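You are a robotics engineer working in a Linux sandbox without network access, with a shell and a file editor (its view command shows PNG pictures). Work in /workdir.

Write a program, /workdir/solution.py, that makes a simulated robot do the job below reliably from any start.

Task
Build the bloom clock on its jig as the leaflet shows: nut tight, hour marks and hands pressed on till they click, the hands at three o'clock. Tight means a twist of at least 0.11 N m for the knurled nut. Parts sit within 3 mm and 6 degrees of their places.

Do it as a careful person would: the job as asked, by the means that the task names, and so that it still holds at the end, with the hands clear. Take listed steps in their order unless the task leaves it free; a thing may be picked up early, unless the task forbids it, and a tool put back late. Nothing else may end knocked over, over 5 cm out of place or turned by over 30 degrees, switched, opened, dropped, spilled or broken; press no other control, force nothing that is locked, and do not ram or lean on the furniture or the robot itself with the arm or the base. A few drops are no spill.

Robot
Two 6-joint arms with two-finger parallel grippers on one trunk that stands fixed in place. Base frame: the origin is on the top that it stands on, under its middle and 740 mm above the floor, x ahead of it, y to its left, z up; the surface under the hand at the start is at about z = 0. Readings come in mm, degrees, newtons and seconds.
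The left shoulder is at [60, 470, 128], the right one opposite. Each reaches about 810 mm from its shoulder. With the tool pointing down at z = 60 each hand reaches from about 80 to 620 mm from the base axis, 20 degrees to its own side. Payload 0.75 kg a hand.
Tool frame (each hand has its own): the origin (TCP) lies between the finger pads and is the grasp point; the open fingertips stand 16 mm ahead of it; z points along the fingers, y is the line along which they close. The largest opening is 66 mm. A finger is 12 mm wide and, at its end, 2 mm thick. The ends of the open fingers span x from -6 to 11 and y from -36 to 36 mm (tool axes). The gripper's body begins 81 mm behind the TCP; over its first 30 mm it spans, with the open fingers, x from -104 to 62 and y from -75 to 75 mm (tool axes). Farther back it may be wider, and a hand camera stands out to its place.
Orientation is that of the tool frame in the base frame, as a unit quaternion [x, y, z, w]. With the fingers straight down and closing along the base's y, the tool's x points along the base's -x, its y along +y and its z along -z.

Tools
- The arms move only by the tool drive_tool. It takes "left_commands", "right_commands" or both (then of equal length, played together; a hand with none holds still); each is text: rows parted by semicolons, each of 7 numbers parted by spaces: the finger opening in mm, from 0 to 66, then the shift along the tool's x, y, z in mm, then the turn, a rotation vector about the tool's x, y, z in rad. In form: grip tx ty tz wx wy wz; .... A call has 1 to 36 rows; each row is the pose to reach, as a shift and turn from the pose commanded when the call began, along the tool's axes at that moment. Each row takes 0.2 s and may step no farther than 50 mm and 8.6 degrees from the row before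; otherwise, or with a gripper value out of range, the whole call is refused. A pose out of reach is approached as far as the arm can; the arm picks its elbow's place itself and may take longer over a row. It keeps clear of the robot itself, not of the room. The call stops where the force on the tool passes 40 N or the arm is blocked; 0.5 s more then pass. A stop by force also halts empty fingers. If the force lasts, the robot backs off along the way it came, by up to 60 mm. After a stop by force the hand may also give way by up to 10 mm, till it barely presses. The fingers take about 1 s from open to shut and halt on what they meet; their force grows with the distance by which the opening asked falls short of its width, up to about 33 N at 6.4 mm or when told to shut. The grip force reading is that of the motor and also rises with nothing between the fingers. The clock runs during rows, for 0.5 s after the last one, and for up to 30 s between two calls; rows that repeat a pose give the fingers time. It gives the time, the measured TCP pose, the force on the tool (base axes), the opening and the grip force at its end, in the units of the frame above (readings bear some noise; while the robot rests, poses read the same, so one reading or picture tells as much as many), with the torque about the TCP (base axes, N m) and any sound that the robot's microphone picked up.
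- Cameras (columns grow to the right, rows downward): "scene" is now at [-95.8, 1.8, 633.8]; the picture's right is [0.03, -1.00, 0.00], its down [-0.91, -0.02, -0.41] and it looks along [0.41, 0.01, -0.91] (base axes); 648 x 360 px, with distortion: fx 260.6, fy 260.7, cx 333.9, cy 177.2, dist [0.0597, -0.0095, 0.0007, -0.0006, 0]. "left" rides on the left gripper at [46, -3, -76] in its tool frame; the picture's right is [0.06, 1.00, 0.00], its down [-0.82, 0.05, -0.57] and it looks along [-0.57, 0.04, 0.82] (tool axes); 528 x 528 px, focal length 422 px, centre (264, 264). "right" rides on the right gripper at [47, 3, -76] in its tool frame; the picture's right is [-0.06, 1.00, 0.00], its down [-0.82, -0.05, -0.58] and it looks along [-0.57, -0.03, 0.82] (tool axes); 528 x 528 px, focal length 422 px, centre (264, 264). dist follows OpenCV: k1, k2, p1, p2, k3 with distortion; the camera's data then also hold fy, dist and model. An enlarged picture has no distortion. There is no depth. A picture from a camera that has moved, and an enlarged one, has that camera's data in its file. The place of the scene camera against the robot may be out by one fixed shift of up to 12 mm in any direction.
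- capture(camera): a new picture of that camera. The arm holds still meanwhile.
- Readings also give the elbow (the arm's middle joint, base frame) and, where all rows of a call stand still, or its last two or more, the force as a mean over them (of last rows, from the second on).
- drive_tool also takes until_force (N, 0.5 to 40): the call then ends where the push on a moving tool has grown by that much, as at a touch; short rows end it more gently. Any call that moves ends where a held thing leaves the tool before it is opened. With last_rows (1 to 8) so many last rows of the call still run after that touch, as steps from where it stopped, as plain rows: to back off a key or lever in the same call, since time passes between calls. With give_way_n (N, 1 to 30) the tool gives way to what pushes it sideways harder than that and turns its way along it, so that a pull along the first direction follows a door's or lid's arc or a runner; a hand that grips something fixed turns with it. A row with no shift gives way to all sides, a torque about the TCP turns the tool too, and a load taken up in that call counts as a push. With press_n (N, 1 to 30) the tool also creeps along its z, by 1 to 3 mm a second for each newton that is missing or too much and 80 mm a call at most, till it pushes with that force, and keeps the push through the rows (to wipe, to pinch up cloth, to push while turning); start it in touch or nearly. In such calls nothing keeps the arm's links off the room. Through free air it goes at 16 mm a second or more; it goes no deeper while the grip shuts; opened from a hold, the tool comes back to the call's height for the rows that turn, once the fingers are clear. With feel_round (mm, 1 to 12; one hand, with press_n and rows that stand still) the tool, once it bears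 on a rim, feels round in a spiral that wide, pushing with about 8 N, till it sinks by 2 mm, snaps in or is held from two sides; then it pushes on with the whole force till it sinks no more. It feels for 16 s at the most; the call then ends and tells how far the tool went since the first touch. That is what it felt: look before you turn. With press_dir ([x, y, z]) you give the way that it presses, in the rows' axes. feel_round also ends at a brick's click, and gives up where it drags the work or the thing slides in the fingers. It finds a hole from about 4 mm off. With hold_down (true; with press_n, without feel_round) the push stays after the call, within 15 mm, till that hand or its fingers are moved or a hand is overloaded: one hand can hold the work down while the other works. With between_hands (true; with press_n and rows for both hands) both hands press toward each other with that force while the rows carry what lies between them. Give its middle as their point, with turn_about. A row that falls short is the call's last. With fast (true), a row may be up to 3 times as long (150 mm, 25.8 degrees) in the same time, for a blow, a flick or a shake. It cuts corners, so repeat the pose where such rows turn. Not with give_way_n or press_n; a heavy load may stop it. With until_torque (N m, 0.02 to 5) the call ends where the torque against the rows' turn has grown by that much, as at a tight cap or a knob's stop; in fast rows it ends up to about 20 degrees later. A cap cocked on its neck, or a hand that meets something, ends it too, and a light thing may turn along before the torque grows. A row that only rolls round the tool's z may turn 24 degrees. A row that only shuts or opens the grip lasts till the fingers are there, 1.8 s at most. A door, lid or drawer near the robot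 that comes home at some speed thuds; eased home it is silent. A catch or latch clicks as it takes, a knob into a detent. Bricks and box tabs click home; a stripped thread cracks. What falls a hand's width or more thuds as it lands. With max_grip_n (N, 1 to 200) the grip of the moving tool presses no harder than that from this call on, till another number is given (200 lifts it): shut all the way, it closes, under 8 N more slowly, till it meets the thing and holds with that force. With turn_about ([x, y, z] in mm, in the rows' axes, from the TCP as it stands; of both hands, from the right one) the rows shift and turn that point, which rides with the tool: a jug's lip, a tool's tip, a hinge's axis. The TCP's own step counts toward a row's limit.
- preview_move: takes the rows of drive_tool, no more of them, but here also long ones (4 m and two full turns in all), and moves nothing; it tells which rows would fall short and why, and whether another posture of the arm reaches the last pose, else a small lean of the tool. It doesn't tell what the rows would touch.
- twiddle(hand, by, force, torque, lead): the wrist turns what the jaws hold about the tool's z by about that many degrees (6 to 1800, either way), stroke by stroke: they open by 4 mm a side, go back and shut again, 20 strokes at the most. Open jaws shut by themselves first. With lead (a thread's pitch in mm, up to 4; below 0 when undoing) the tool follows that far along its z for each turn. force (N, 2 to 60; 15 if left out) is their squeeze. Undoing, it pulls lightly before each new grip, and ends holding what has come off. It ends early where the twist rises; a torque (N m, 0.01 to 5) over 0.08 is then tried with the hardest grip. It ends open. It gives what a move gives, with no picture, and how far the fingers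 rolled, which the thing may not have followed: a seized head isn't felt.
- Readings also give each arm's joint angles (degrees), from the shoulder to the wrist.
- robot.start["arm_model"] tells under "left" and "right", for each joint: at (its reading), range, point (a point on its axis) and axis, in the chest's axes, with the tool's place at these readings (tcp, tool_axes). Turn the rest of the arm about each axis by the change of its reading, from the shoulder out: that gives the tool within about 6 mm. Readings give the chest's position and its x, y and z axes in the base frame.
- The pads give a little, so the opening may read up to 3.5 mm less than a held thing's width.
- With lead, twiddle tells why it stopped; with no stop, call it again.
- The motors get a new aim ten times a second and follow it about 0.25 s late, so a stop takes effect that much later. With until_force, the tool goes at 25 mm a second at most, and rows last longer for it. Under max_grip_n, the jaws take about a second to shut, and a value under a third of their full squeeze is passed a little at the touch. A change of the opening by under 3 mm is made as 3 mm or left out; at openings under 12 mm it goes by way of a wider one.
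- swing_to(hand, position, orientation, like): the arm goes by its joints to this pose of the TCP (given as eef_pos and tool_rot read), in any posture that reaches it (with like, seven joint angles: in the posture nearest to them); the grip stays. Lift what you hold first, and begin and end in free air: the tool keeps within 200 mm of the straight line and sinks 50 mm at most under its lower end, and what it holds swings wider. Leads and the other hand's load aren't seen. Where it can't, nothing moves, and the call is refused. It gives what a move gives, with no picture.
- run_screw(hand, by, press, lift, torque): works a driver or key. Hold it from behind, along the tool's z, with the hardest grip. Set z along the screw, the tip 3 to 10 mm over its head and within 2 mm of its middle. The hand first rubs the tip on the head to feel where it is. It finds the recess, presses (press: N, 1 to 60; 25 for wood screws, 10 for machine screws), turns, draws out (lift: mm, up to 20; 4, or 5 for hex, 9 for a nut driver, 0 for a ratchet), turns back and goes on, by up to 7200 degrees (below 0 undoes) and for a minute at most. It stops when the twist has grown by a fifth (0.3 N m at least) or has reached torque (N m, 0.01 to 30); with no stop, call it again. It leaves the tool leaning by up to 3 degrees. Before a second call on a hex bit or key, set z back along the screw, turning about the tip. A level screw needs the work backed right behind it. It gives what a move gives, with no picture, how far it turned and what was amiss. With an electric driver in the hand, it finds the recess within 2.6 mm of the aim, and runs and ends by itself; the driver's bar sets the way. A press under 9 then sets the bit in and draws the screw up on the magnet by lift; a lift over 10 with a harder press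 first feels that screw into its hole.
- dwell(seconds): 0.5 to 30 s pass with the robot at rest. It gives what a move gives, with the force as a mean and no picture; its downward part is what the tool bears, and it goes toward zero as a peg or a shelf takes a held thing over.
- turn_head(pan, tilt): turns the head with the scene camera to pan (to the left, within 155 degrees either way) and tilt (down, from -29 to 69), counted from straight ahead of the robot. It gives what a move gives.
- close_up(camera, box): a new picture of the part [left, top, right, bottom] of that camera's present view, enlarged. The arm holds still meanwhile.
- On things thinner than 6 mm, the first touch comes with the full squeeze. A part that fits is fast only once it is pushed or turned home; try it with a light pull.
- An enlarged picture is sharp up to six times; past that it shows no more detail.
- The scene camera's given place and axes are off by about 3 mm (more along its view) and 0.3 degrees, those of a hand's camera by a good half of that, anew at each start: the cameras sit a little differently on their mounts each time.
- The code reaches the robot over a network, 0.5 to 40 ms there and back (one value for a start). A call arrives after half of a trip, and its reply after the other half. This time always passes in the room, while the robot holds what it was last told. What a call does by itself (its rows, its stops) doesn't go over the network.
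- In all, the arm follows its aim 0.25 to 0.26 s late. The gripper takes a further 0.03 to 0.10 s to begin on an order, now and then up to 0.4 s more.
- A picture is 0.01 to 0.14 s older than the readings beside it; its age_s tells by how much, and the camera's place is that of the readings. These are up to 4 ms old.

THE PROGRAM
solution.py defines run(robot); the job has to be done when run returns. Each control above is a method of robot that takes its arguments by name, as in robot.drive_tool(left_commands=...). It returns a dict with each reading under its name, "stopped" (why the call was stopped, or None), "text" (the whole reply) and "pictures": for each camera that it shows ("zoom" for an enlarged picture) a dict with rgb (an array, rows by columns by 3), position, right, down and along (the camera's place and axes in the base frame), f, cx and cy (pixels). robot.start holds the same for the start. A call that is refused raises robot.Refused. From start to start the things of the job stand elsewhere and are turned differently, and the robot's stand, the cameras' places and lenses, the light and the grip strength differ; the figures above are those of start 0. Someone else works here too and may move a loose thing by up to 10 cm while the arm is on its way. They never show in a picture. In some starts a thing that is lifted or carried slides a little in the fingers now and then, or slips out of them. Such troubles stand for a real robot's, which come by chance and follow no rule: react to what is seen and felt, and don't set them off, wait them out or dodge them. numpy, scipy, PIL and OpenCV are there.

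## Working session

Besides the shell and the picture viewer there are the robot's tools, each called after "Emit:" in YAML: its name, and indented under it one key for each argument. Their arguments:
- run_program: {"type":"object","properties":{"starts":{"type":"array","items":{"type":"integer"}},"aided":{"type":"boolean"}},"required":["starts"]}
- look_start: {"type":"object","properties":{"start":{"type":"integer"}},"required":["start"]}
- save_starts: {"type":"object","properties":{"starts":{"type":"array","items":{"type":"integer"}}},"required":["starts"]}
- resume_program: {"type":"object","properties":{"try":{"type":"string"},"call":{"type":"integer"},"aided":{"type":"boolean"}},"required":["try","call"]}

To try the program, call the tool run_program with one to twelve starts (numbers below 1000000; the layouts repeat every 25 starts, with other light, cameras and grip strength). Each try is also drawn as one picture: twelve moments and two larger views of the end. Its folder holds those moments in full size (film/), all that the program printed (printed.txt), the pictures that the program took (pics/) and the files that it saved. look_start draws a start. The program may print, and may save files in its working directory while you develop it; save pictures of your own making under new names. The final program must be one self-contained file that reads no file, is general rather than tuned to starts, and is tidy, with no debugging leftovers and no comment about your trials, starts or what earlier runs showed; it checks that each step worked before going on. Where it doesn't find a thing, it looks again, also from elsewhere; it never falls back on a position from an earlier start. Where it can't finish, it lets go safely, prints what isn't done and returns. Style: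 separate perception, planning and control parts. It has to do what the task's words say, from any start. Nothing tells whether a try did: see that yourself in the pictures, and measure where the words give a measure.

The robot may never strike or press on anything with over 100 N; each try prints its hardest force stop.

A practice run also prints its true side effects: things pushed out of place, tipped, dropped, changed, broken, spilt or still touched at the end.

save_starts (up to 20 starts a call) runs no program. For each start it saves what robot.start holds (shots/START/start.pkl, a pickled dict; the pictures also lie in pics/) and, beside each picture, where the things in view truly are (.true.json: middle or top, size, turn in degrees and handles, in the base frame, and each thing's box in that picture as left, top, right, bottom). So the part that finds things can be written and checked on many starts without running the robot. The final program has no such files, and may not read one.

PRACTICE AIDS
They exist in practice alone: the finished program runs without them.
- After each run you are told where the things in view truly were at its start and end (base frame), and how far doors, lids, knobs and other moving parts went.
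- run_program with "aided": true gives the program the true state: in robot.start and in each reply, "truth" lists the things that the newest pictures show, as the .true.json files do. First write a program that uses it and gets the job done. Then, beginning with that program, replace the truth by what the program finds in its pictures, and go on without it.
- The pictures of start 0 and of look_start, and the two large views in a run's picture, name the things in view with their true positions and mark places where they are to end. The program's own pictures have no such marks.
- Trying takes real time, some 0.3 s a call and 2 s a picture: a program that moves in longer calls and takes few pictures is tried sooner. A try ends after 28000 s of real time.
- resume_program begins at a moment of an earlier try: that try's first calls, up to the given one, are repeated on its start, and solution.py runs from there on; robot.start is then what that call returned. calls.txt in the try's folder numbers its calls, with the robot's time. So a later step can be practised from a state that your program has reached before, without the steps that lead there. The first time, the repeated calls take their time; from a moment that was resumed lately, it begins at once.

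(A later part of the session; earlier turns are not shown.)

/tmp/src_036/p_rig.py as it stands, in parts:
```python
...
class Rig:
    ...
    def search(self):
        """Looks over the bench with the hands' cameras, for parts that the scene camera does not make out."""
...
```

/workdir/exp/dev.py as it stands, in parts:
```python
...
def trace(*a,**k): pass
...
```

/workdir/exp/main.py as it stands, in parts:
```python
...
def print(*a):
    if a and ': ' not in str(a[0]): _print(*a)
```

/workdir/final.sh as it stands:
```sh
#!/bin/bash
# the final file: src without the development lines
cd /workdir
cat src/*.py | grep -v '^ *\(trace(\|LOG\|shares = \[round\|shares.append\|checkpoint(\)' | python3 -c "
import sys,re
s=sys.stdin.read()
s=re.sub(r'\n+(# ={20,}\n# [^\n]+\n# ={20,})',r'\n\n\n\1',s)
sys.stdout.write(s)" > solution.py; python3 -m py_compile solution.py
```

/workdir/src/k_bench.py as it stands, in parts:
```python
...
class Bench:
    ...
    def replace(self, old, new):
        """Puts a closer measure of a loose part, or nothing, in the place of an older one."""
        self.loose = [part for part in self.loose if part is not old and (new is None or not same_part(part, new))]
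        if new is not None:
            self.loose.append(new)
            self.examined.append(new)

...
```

```bash
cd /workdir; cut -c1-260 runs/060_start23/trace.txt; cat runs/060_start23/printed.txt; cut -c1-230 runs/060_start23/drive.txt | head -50
```

```text
  1 t=139 cal base=[  59.69 -466.96  127.66] off=[ 2.05  0.23 -0.35 -5.53  1.44  3.34]
  2 t=142 survey n=[8. 4. 1. 1. 1. 1. 1.] board=[ 412.3  -346.74   -4.6 ]
   every row is in reach
  3 t=142 reaches ok=1.0 keep=120.03 tcp=[ 195.99 -500.77   99.38] read=[ 204.95 -491.38   99.4 ] z=[-0.42  0.24 -0.88] q=[-14.6  -13.45 136.03   0.53  87.62   0.13] aim=[-16.65 -14.18 136.12   6.05  86.24  -3.21]
  4 t=147 examine minute hand [ 164.01 -518.41    0.  ] tilt 0.0 [(0.93, 'mi', 0), (0.93, 'mi', 0), (0.93, 'mi', 0), (0.58, 'ho', 0), ('free', 0.93, 0.93, (-0.6))] d=[-2.51  2.63  0.  ] [ 0.   0.  -2.5]
  5 t=147 awkward p=[ 164.01 -518.41    0.  ] axis=[0. 0. 1.]
   every row is in reach
  6 t=147 reaches ok=1.0 keep=126.59 tcp=[ 142.81 -345.74   99.38] read=[ 134.11 -337.04  100.33] z=[-0.33 -0.34 -0.88] q=[ 57.17 -12.73 134.86  -1.14  87.54  -2.55] aim=[ 55.13 -13.48 134.94   4.37  86.16  -5.89]
  7 t=152 examine hour hand [ 116.52 -352.92    0.  ] tilt 0.0 [(0.88, 'ho', 0), (0.89, 'ho', 0), (0.89, 'ho', 0), (0.89, 'ho', 0), ('free', 0.89, 0.88, (-0.0))] d=[-0.65 -0.1   0.  ] [0.  0.  0.2]
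   every row is in reach
  8 t=152 reaches ok=1.0 keep=101.42 tcp=[ 172.33 -521.44   17.76] read=[ 182.34 -514.38   17.03] z=[-0.33  0.23 -0.92] q=[-23.59  -6.97 148.41  -1.34  63.78  -2.8 ] aim=[-25.63  -7.66 148.57   4.18  62.38  -6.14]
  9 t=164 hover minute hand [ 164.59 -518.51    0.  ] tilt 0.0 [(0.9, 'mi', 0)] d=[ 0.58 -0.09  0.  ] [ 0.    0.   -0.06] lean=24.99 pitch=25.0
 10 t=167 settle ok=1.0 secs=1.1 miss=[-0.24  0.22 -0.54]
 11 t=168 gripped opening=12.7 off=[-0.13 -0.4  -0.67]
 12 t=171 held minute hand [ 175.39 -522.1    25.47] tilt 0.7 [0.8, 0.8, 0.8] d=[-0.09  0.07  0.35] [ 0.32 -0.21 -0.08]
 13 t=180 held minute hand [ 305.62 -389.46   22.14] tilt 4.3 [0.76, 0.76, 0.82] d=[ 0.16 -0.49  0.12] [ 3.73  1.84 -9.08]
 14 t=195 survey n=[8. 4. 1. 1. 1. 1. 1.] board=[ 411.66 -346.64   -4.43]
   every row is in reach
 15 t=195 reaches ok=1.0 keep=152.73 tcp=[ 247.14 -421.86   94.48] read=[ 251.15 -413.46   97.87] z=[ 0.02  0.1  -0.99] q=[ 13.15 -26.02 141.47   0.48  64.56  -2.05] aim=[ 11.11 -26.66 141.49   6.    63.11  -5.39]
 16 t=199 examine minute hand [ 308.14 -410.95   -0.  ] tilt 0.0 [(0.99, 'mi', 0), (0.99, 'mi', 0), (0.99, 'mi', 0), (0.67, 'ho', 0), ('free', 0.99, 0.99, (-1.2))] d=[-1.03  0.07 -0.  ] [0.   0.   0.92]
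   every row is in reach
 17 t=199 reaches ok=1.0 keep=170.19 tcp=[ 310.34 -413.61   18.6 ] read=[ 316.47 -410.65   23.29] z=[ 0.03  0.08 -1.  ] q=[ 11.86  -2.99 137.9    0.61  45.1   61.93] aim=[  9.82  -3.89 138.     6.13  43.66  58.59]
 18 t=203 hover minute hand [ 308.36 -410.9    -0.  ] tilt 0.0 [(0.97, 'mi', 0)] d=[0.22 0.05 0.  ] [ 0.    0.   -0.14] lean=0.09 pitch=0.0
 19 t=208 settle ok=1.0 secs=3.4 miss=[ 0.33 -0.29 -0.47]
 20 t=210 gripped opening=12.9 off=[ 0.44 -0.18 -0.54]
 21 t=212 held minute hand [ 308.32 -411.93   25.92] tilt 1.0 [0.98, 0.98, 0.98] d=[ 0.2  -0.28 -0.62] [ 0.29 -0.74 -0.39]
 22 t=218 held minute hand [344.27 -96.39 104.75] tilt 0.4 [0.99, 0.99, 0.99] d=[-0.02 -0.05  0.09] [-0.07  0.26  0.15]
 23 t=223 held minute hand [ 324.58 -301.45   21.6 ] tilt 0.4 [0.99, 0.99, 0.99] d=[ 0.05 -0.   -0.09] [ 0.06 -0.26 -0.12]
resumed /workdir/ckpt/057_start23_84_139.2.pkl 139.2
142.2 r n=12 [ 300.73 -373.06  299.6 ] q=[ 20.7 -17.6  94.5   0.4 103.1  20.7] F=[2.1 0.8 0. ] op=49.9 gf=0.0  
146.6 r n=11 [ 196.92 -500.43   99.95] q=[-14.5 -13.4 135.9   0.6  87.7   0.5] F=[1.7 1.8 1.3] op=49.9 gf=0.1  
151.5 r n=15 [ 142.67 -346.29   98.8 ] q=[ 57.1 -12.6 135.   -1.1  87.5  -2.7] F=[ 0.7 -0.7 -3.6] op=49.9 gf=0.1  
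163.9 r n=16 [ 183.83 -526.03   43.06] q=[-23.3  -9.7 144.2  -1.4  70.8  -2.7] F=[ 0.5  0.8 -2.4] op=26.0 gf=0.1  
166.1 r n=8 [ 174.9  -522.77   20.22] q=[-23.7  -7.1 147.8  -1.3  64.4  -2.7] F=[ 3.4 -0.5  0.4] op=26.0 gf=0.0  
167.2 r n=3 [ 173.31 -521.86   18.16] q=[-23.7  -6.2 147.8  -1.3  64.4  -2.7] F=[0.  0.  0.4] op=26.0 gf=0.0  
168.5 r n=2 [ 173.31 -522.16   18.17] q=[-23.7  -6.1 147.7  -1.3  64.5  -2.7] F=[0.5 1.4 0. ] op=12.7 gf=28.3  
170.7 r n=8 [ 184.27 -525.61   43.23] q=[-23.6  -8.8 143.6  -1.   71.5  -2.9] F=[ 2.2  0.5 -1.7] op=12.7 gf=27.9  
180.0 r n=33 [ 303.09 -379.85   39.85] q=[ 37.7   0.2 133.3 -27.4  59.6 -50.4] F=[0.5 1.9 0.1] op=12.7 gf=28.2  
184.2 r n=8 [ 306.16 -402.95   21.25] q=[ 31.   -1.5 139.  -28.1  49.1 -63.6] F=[ 3.8  4.6 -2.7] op=12.7 gf=28.2  
185.6 r n=4 [ 305.59 -403.09   19.08] q=[ 31.2  -0.9 139.  -28.4  49.1 -62.9] F=[ 0.  -1.2  5.9] op=12.7 gf=28.2  
186.3 r n=1 [ 305.51 -403.21   19.19] q=[ 31.2  -0.9 138.9 -28.4  49.3 -63. ] F=[-1.8 -1.2 -3.1] op=12.7 gf=28.0  
187.4 r n=2 [ 305.42 -403.31   19.3 ] q=[ 31.2  -0.9 139.  -28.4  49.3 -63. ] F=[-0.8  0.2 -1.8] op=21.6 gf=0.1  
189.6 r n=8 [ 300.87 -394.15   43.71] q=[ 33.4  -4.6 136.8 -25.7  55.5 -64.7] F=[ 1.9  1.9 -4.2] op=21.6 gf=0.1  
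194.8 r n=23 [ 299.54 -373.91  298.74] q=[ 20.6 -17.7  94.7   0.4 103.2  20.7] F=[-2.  -1.9 -5.7] op=21.6 gf=0.1  
198.9 r n=10 [ 247.72 -421.77   94.42] q=[ 13.1 -25.9 141.4   0.6  64.5  -2.5] F=[ 2.3  2.  -1.5] op=49.7 gf=0.1  
202.9 r n=14 [ 310.06 -414.62   46.71] q=[ 11.5  -7.4 135.7   0.7  51.7  61.7] F=[-2.3 -0.9 -1.4] op=25.8 gf=0.0  
205.1 r n=8 [ 310.59 -413.41   22.12] q=[ 11.9  -3.5 137.6   0.5  46.   62.1] F=[3.7 1.7 0.2] op=25.8 gf=0.2  
206.2 r n=3 [ 309.95 -413.31   19.02] q=[ 11.9  -2.8 137.5   0.7  45.8  62. ] F=[-2.2 -1.5 -1.3] op=25.8 gf=0.2  
207.3 r n=3 [ 311.77 -413.65   19.03] q=[ 11.9  -2.8 137.5   0.4  45.4  61.9] F=[ 1.7  1.2 -1.8] op=25.8 gf=0.0  
208.5 r n=3 [ 310.34 -413.18   19.06] q=[ 12.1  -2.8 137.6   0.3  45.7  62.1] F=[-4.3  0.  -2.2] op=25.8 gf=0.1  
209.6 r n=2 [ 310.27 -413.29   19.13] q=[ 12.   -2.8 137.5   0.6  45.8  61.8] F=[3.5 0.4 1. ] op=12.9 gf=28.2  
211.8 r n=8 [ 310.18 -413.94   45.6 ] q=[ 11.9  -6.7 135.3   0.4  52.1  62.1] F=[ 0.8 -0.6 -3.9] op=12.9 gf=28.1  
218.3 r n=29 [343.15 -93.96 124.36] q=[ 52.5  23.4  76.8   0.6  80.  -68.3] F=[-6.9 -8.2 -3.9] op=12.9 gf=28.0  
223.0 r n=20 [ 326.89 -300.17   41.3 ] q=[ 31.8   3.2 124.2   0.5  52.5   0.9] F=[-0.7  0.1 -0.2] op=12.9 gf=28.5  
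225.2 r n=8 [ 312.83 -309.05   23.36] q=[ 31.5   2.9 129.    1.2  47.9   0.1] F=[ 6.4  3.2 -0.4] op=12.9 gf=28.2  
226.8 r n=5 [ 311.87 -309.59   19.72] q=[ 31.6   3.6 129.    1.1  47.8   0. ] F=[-2.9 -1.5  2.8] op=12.9 gf=28.0  
227.5 r n=1 [ 311.48 -309.83   19.82] q=[ 31.5   3.5 129.    1.2  48.   -0. ] F=[-2.3 -1.6 -1.9] op=12.9 gf=27.8  
228.6 r n=2 [ 312.21 -309.36   19.78] q=[ 31.5   3.5 129.    1.3  47.7  -0. ] F=[5.7 2.8 0.8] op=21.9 gf=0.1  
230.8 r n=8 [ 311.98 -310.42   46.6 ] q=[ 31.3  -0.  127.    1.2  53.6   0. ] F=[-4.  -2.3 -4.4] op=21.9 gf=0.1  
233.6 r n=11 [ 299.43 -374.31  298.94] q=[ 20.6 -17.8  94.7   0.4 103.2  20.7] F=[2.6 1.  0.8] op=21.9 gf=0.1  
```

```bash
cd /workdir; for s in 20 21 22 24 101 102 103 104 105 106 107; do echo "== $s: $(cat runs/056_start$s/printed.txt | tr '\n' '|')"; done; echo; grep -l "TROUBLE" runs/04[3-7]*/trace.txt runs/05[0-5]*/trace.txt | while read f; do grep -H "TROUBLE" $f | cut -c1-170; done | grep -iv "044_\|045_" | head -70
```

```text
== 20: washer: an arm was stopped: stopped in row 8 (right hand): the held thing left the tool; the commanded pose is now the measured one|washer: an arm was stopped: stopped in row 18 (right hand): the held thing left the tool; the commanded pose is now the measured one|washer: the washer is not between the fingers|The clock is built.|
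== 21: The clock is built.|
== 22: The clock is built.|
== 24: The clock is built.|
== 101: The clock is built.|
== 102: washer: an arm was stopped: stopped in row 14 (right hand): the held thing left the tool; the commanded pose is now the measured one|washer: the washer does not go into its place|The clock is built.|
== 103: The clock is built.|
== 104: The clock is built.|
== 105: The clock is built.|
== 106: washer: an arm was stopped: stopped in row 9 (right hand): the held thing left the tool; the commanded pose is now the measured one|The clock is built.|
== 107: The clock is built.|

runs/043_start12/trace.txt: 18 t=188 TROUBLE why=an arm was stopped: stopped in row 17 (right hand): the held thing left the tool; the commanded pose is now the measured 
runs/043_start12/trace.txt:117 t=681 TROUBLE why=the large mark is no longer where it was
runs/043_start13/trace.txt:145 t=816 TROUBLE why=the small mark is no longer where it was
runs/043_start13/trace.txt:269 t=1338 TROUBLE why=an arm does not come to rest where it should
runs/043_start2/trace.txt:164 t=794 TROUBLE why=the small mark is no longer where it was
runs/043_start8/trace.txt: 59 t=420 TROUBLE why=an arm was stopped: stopped in row 10 (right hand): the force on the tool passed its limit at 40 N (the readings are from 
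runs/043_start9/trace.txt:  3 t=136 TROUBLE why=there is no free way
runs/046_start26/trace.txt:269 t=1228 TROUBLE why=a small mark is not to be seen in its place
runs/046_start30/trace.txt:  0 t=90 TROUBLE why=there is no place from which to look at the jig
runs/046_start30/trace.txt:  1 t=90 TROUBLE why=there is no place from which to look at the jig
runs/046_start30/trace.txt:  2 t=90 TROUBLE why=there is no place from which to look at the jig
runs/046_start30/trace.txt:  3 t=90 TROUBLE why=there is no place from which to look at the jig
runs/046_start30/trace.txt:  4 t=90 TROUBLE why=there is no place from which to look at the jig
runs/046_start30/trace.txt:  5 t=90 TROUBLE why=there is no place from which to look at the jig
runs/046_start30/trace.txt:  6 t=90 TROUBLE why=there is no place from which to look at the jig
runs/046_start30/trace.txt:  7 t=90 TROUBLE why=there is no place from which to look at the jig
runs/046_start31/trace.txt:105 t=641 TROUBLE why=the large mark is no longer where it was
runs/046_start31/trace.txt:265 t=1151 TROUBLE why=a small mark is not to be seen in its place
runs/047_start52/trace.txt:191 t=905 TROUBLE why=the small mark is no longer where it was
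runs/047_start52/trace.txt:195 t=918 TROUBLE why=the small mark is no longer where it was
runs/047_start76/trace.txt:  4 t=154 TROUBLE why=the movement is no longer where it was
runs/047_start78/trace.txt: 95 t=608 TROUBLE why=the large mark is no longer where it was
runs/047_start80/trace.txt: 19 t=230 TROUBLE why=no movement can be taken
runs/050_start53/trace.txt:296 t=1284 TROUBLE why=a minute hand is not to be seen in its place
runs/050_start53/trace.txt:311 t=1284 TROUBLE why=a minute hand is not to be seen in its place
runs/050_start53/trace.txt:326 t=1284 TROUBLE why=a minute hand is not to be seen in its place
runs/050_start53/trace.txt:341 t=1284 TROUBLE why=a minute hand is not to be seen in its place
runs/050_start53/trace.txt:356 t=1284 TROUBLE why=a minute hand is not to be seen in its place
runs/050_start53/trace.txt:371 t=1284 TROUBLE why=a minute hand is not to be seen in its place
runs/050_start53/trace.txt:386 t=1284 TROUBLE why=a minute hand is not to be seen in its place
runs/050_start53/trace.txt:401 t=1284 TROUBLE why=a minute hand is not to be seen in its place
runs/050_start65/trace.txt: 96 t=627 TROUBLE why=the large mark is no longer where it was
runs/050_start66/trace.txt:284 t=1605 TROUBLE why=the small mark can't be brought to its place
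runs/050_start66/trace.txt:349 t=2132 TROUBLE why=the small mark can't be brought to its place
runs/050_start66/trace.txt:414 t=2656 TROUBLE why=the small mark can't be brought to its place
runs/050_start66/trace.txt:479 t=3178 TROUBLE why=the small mark can't be brought to its place
runs/050_start66/trace.txt:544 t=3692 TROUBLE why=the small mark can't be brought to its place
runs/050_start66/trace.txt:609 t=4198 TROUBLE why=the small mark can't be brought to its place
runs/050_start66/trace.txt:674 t=4724 TROUBLE why=the small mark can't be brought to its place
runs/050_start66/trace.txt:739 t=5228 TROUBLE why=the small mark can't be brought to its place
runs/050_start67/trace.txt: 18 t=217 TROUBLE why=an arm was stopped: stopped in row 5 (right hand): the held thing left the tool; the commanded pose is now the measured o
runs/050_start67/trace.txt:219 t=1063 TROUBLE why=the small mark is no longer where it was
runs/050_start68/trace.txt:221 t=1142 TROUBLE why=an arm was stopped: stopped in row 15 (right hand): the held thing left the tool; the commanded pose is now the measured
runs/050_start68/trace.txt:241 t=1269 TROUBLE why=an hour's hole is not to be seen
runs/050_start68/trace.txt:244 t=1273 TROUBLE why=an hour's hole is not to be seen
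runs/050_start68/trace.txt:247 t=1277 TROUBLE why=an hour's hole is not to be seen
runs/050_start68/trace.txt:250 t=1282 TROUBLE why=an hour's hole is not to be seen
runs/050_start68/trace.txt:253 t=1286 TROUBLE why=an hour's hole is not to be seen
runs/050_start68/trace.txt:256 t=1290 TROUBLE why=an hour's hole is not to be seen
runs/050_start68/trace.txt:259 t=1295 TROUBLE why=an hour's hole is not to be seen
runs/051_start53/trace.txt:285 t=1284 TROUBLE why=the minute hand has not stayed in its place
```

```bash
cd /workdir; sed -n 1,400p runs/056_start20/calls.txt | awk '{print $1,$2,$4,$5,$6,$7,$8,$9}' | sed -n 100,260p | grep -v close_up | tr '\n' ';' | cut -c1-3500; echo; grep -n "leav\|left the\|slip" runs/05[0-5]*/drive.txt runs/04[367]*/drive.txt | cut -c1-330 | head -20
```

```text
103 119.0 preview_move     ;104 124.6 drive_tool     ;106 125.7 preview_move     ;107 129.7 drive_tool     ;109 131.9 drive_tool     ;110 133.0 drive_tool     ;111 134.1 drive_tool     ;112 135.3 drive_tool     ;113 136.4 drive_tool     ;114 138.5 drive_tool     ;116 142.8 drive_tool     ;118 144.8 drive_tool     ;119 145.9 drive_tool     ;120 147.0 drive_tool     ;121 148.8 drive_tool     ;122 150.3 drive_tool     ;123 151.0 drive_tool     ;124 152.5 drive_tool     ;125 154.7 drive_tool     ;127 158.9 drive_tool     ;128 158.9 capture     ;145 162.6 drive_tool     ;147 165.4 drive_tool     ;149 167.5 drive_tool     ;150 168.6 drive_tool     ;151 169.8 drive_tool     ;152 171.7 drive_tool     ;153 174.2 drive_tool     ;154 174.9 swing_to     ;155 177.2 drive_tool     ;156 179.4 drive_tool     ;157 182.1 drive_tool     ;158 182.1 capture     ;175 185.5 drive_tool     ;177 188.3 drive_tool     ;179 190.4 drive_tool     ;180 191.5 drive_tool     ;181 192.7 drive_tool     ;182 193.8 drive_tool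     ;183 194.9 drive_tool     ;184 196.8 drive_tool     ;185 198.9 drive_tool     ;187 204.4 drive_tool     ;188 205.1 swing_to     ;189 207.4 drive_tool     ;190 209.1 drive_tool     ;191 212.5 drive_tool     ;192 212.5 capture     ;209 217.0 drive_tool     ;211 221.0 drive_tool     ;213 226.4 drive_tool     ;215 228.6 drive_tool     ;216 229.7 drive_tool     ;217 230.8 drive_tool     ;218 231.9 drive_tool     ;219 233.1 drive_tool     ;220 234.2 drive_tool     ;221 235.3 drive_tool     ;222 240.4 drive_tool     ;223 242.6 drive_tool     ;224 244.9 drive_tool     ;225 246.6 drive_tool     ;226 251.2 drive_tool     ;227 251.2 capture     ;244 255.4 drive_tool     ;246 259.2 drive_tool     ;248 261.5 drive_tool     ;249 262.7 drive_tool     ;250 263.8 drive_tool     ;251 264.9 drive_tool     ;252 266.1 drive_tool     ;253 267.2 drive_tool     ;254 268.3 drive_tool     ;255 270.2 drive_tool     ;256 272.3 drive_tool     ;258 278.7 drive_tool     ;
```

```bash
cd /workdir; python3 - <<'E'
import glob,re,numpy as np
rows=[]
for f in sorted(glob.glob('runs/04[367]_*/trace.txt')+glob.glob('runs/05[045]_*/trace.txt')):
    L=open(f).read().split('\n'); out=[]; big=0; n=0; prev=''
    for l in L:
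        m=re.search(r' held (\w+(?: \w+)?) \[.*d=\[([^\]]*)\] \[([^\]]*)\]',l)
        if m:
            d=np.array(m[2].split(),float); r=np.array(m[3].split(),float)
            if 'held' in prev:
                if m[1]=='washer': out.append(f'dz={d[2]:.1f},t={np.hypot(*r[:2]):.0f}')
                else:
                    n+=1; big+= np.linalg.norm(d)>1.0 or np.hypot(*r[:2])>4
        if 'held thing left' in l: out.append('OUT')
        if 'gripped' in l or 'held' in l or 'sunk' in l: prev=l
    if out: rows.append(f"{f.split('/')[1][-7:].replace('start','s')} {' '.join(out)} o{big}/{n}")
print(' | '.join(rows))
E
```

```text
_s0 dz=0.0,t=0 o2/18 | s10 dz=-0.0,t=1 o0/17 | s11 dz=-0.1,t=1 o2/17 | s12 OUT dz=-0.1,t=0 o3/17 | s13 dz=0.0,t=0 o5/23 | _s2 dz=-0.0,t=0 o4/19 | _s8 dz=-0.0,t=0 o2/18 | _s9 dz=-0.0,t=0 o1/17 | s26 dz=0.0,t=0 o0/17 | s28 dz=0.0,t=0 o0/16 | s29 dz=-0.0,t=1 o1/17 | s31 dz=-0.0,t=1 o0/16 | s32 dz=-0.0,t=0 o0/16 | s39 dz=0.1,t=0 o0/16 | s40 dz=-0.0,t=0 o0/16 | s41 dz=0.0,t=0 o2/18 | s42 dz=0.0,t=0 o0/18 | s43 dz=-0.0,t=0 o0/16 | s44 dz=0.1,t=0 o0/16 | s50 dz=-0.0,t=0 o0/17 | s52 dz=0.0,t=0 o3/18 | s55 dz=-0.0,t=1 o0/16 | s58 dz=-0.0,t=0 o0/16 | s59 dz=-0.0,t=0 o1/17 | s60 dz=-0.0,t=1 o0/17 | s61 dz=0.0,t=0 o1/16 | s62 dz=0.0,t=0 o0/16 | s63 dz=0.1,t=0 o0/17 | s76 dz=0.1,t=0 o1/17 | s78 dz=0.0,t=0 o1/16 | s80 dz=0.0,t=1 o3/18 | s51 dz=-0.0,t=1 o0/16 | s53 dz=0.1,t=0 o0/17 | s54 dz=-0.0,t=0 o0/16 | s56 dz=-0.0,t=0 o0/16 | s57 dz=-0.0,t=0 o1/16 | s64 dz=0.0,t=0 o2/17 | s65 dz=0.0,t=0 o0/16 | s66 dz=-0.0,t=0 o0/13 | s67 OUT dz=-0.0,t=0 o0/17 | s68 dz=-0.0,t=0 OUT o0/26 | s69 dz=0.0,t=0 o0/16 | s75 dz=0.0,t=0 o0/17
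```

```bash
cd /workdir; ./final.sh; python3 tmp/lint.py; cp solution.py tmp/final_061.py; rm -rf tmp/src_061; cp -r src tmp/src_061; diff tmp/final_056.py solution.py; grep -n "trace\|checkpoint\|open(\|LOG" solution.py; awk 'length>135' solution.py | wc -l
```

```text
unused top ['run']
unused attrs set()
finger_outline unused ['frame']  
move unused [] UNDEFINED ['SQUEEZE']
long []
blank3 []
[]
42a43,44
> # Each arm stands on an eight-sided plate.
> FOOT_HALF, FOOT_TOP, COLUMN_RADIUS, COLUMN_TOP = 101.0, 20.0, 80.0, 165.0
1319a1322
>         self.bases = [pose(shoulder) for shoulder in SHOULDER.values()]
1377,1378c1380,1382
<         solids += [Solid.drum(pose(shoulder * [1, 1, 0]), radius, 0, top, 5) for shoulder in SHOULDER.values()
<                    for radius, top in ((103, 20), (80, 165))]
---
>         plate = np.r_[np.c_[circle(1, 0, 8), np.full(8, FOOT_HALF)], [[0, 0, 1, FOOT_TOP]]]
>         for foot in (pose(base[:3, 3] * [1, 1, 0]) for base in self.bases):
>             solids += [Solid(foot, plate, margin=2), Solid.drum(foot, COLUMN_RADIUS, 0, COLUMN_TOP, 5)]
1686a1691,1695
> def lifted(base, tool):
>     """Where a hand rises to with what it has taken: straight up, but back the way it came beside the arm's own base."""
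>     return backed(tool, HOVER) if flat_distance(tool[:3, 3], base[:3, 3]) < 150 else shifted(tool, HOVER * UP)
> 
> 
1947c1956
<         """Whether the robot lets the hand come to a pose, with a little to spare; it may not, near the arm's own base."""
---
>         """Whether the robot lets the hand come to a pose along its axis, with a little to spare; it may not, near its own base."""
1950,1951c1959,1961
<         joints = joints_for(self.base, shifted(tool, 3 * unit((self.base - tool)[:3, 3] * [1, 1, 0]) - 2 * UP))
<         aims = [*np.linspace(self.aim, self.aim_for(raised(self.base, joints, 200)), 6), self.aim_for(joints)]
---
>         tool = shifted(tool, 3 * unit((self.base - tool)[:3, 3] * [1, 1, 0]) - 2 * UP)
>         way = [joints_for(self.base, backed(tool, distance)) for distance in (2 * HOVER, HOVER, 0)]
>         aims = [*np.linspace(self.aim, self.aim_for(raised(self.base, way[0], 200)), 6), *map(self.aim_for, way)]
2225a2236
>         self.bench.bases = list(self.calibration.bases.values())
2370c2381
<         arm.slide(shifted(arm.tool, HOVER * UP))
---
>         arm.slide(lifted(arm.base, arm.tool))
0
```

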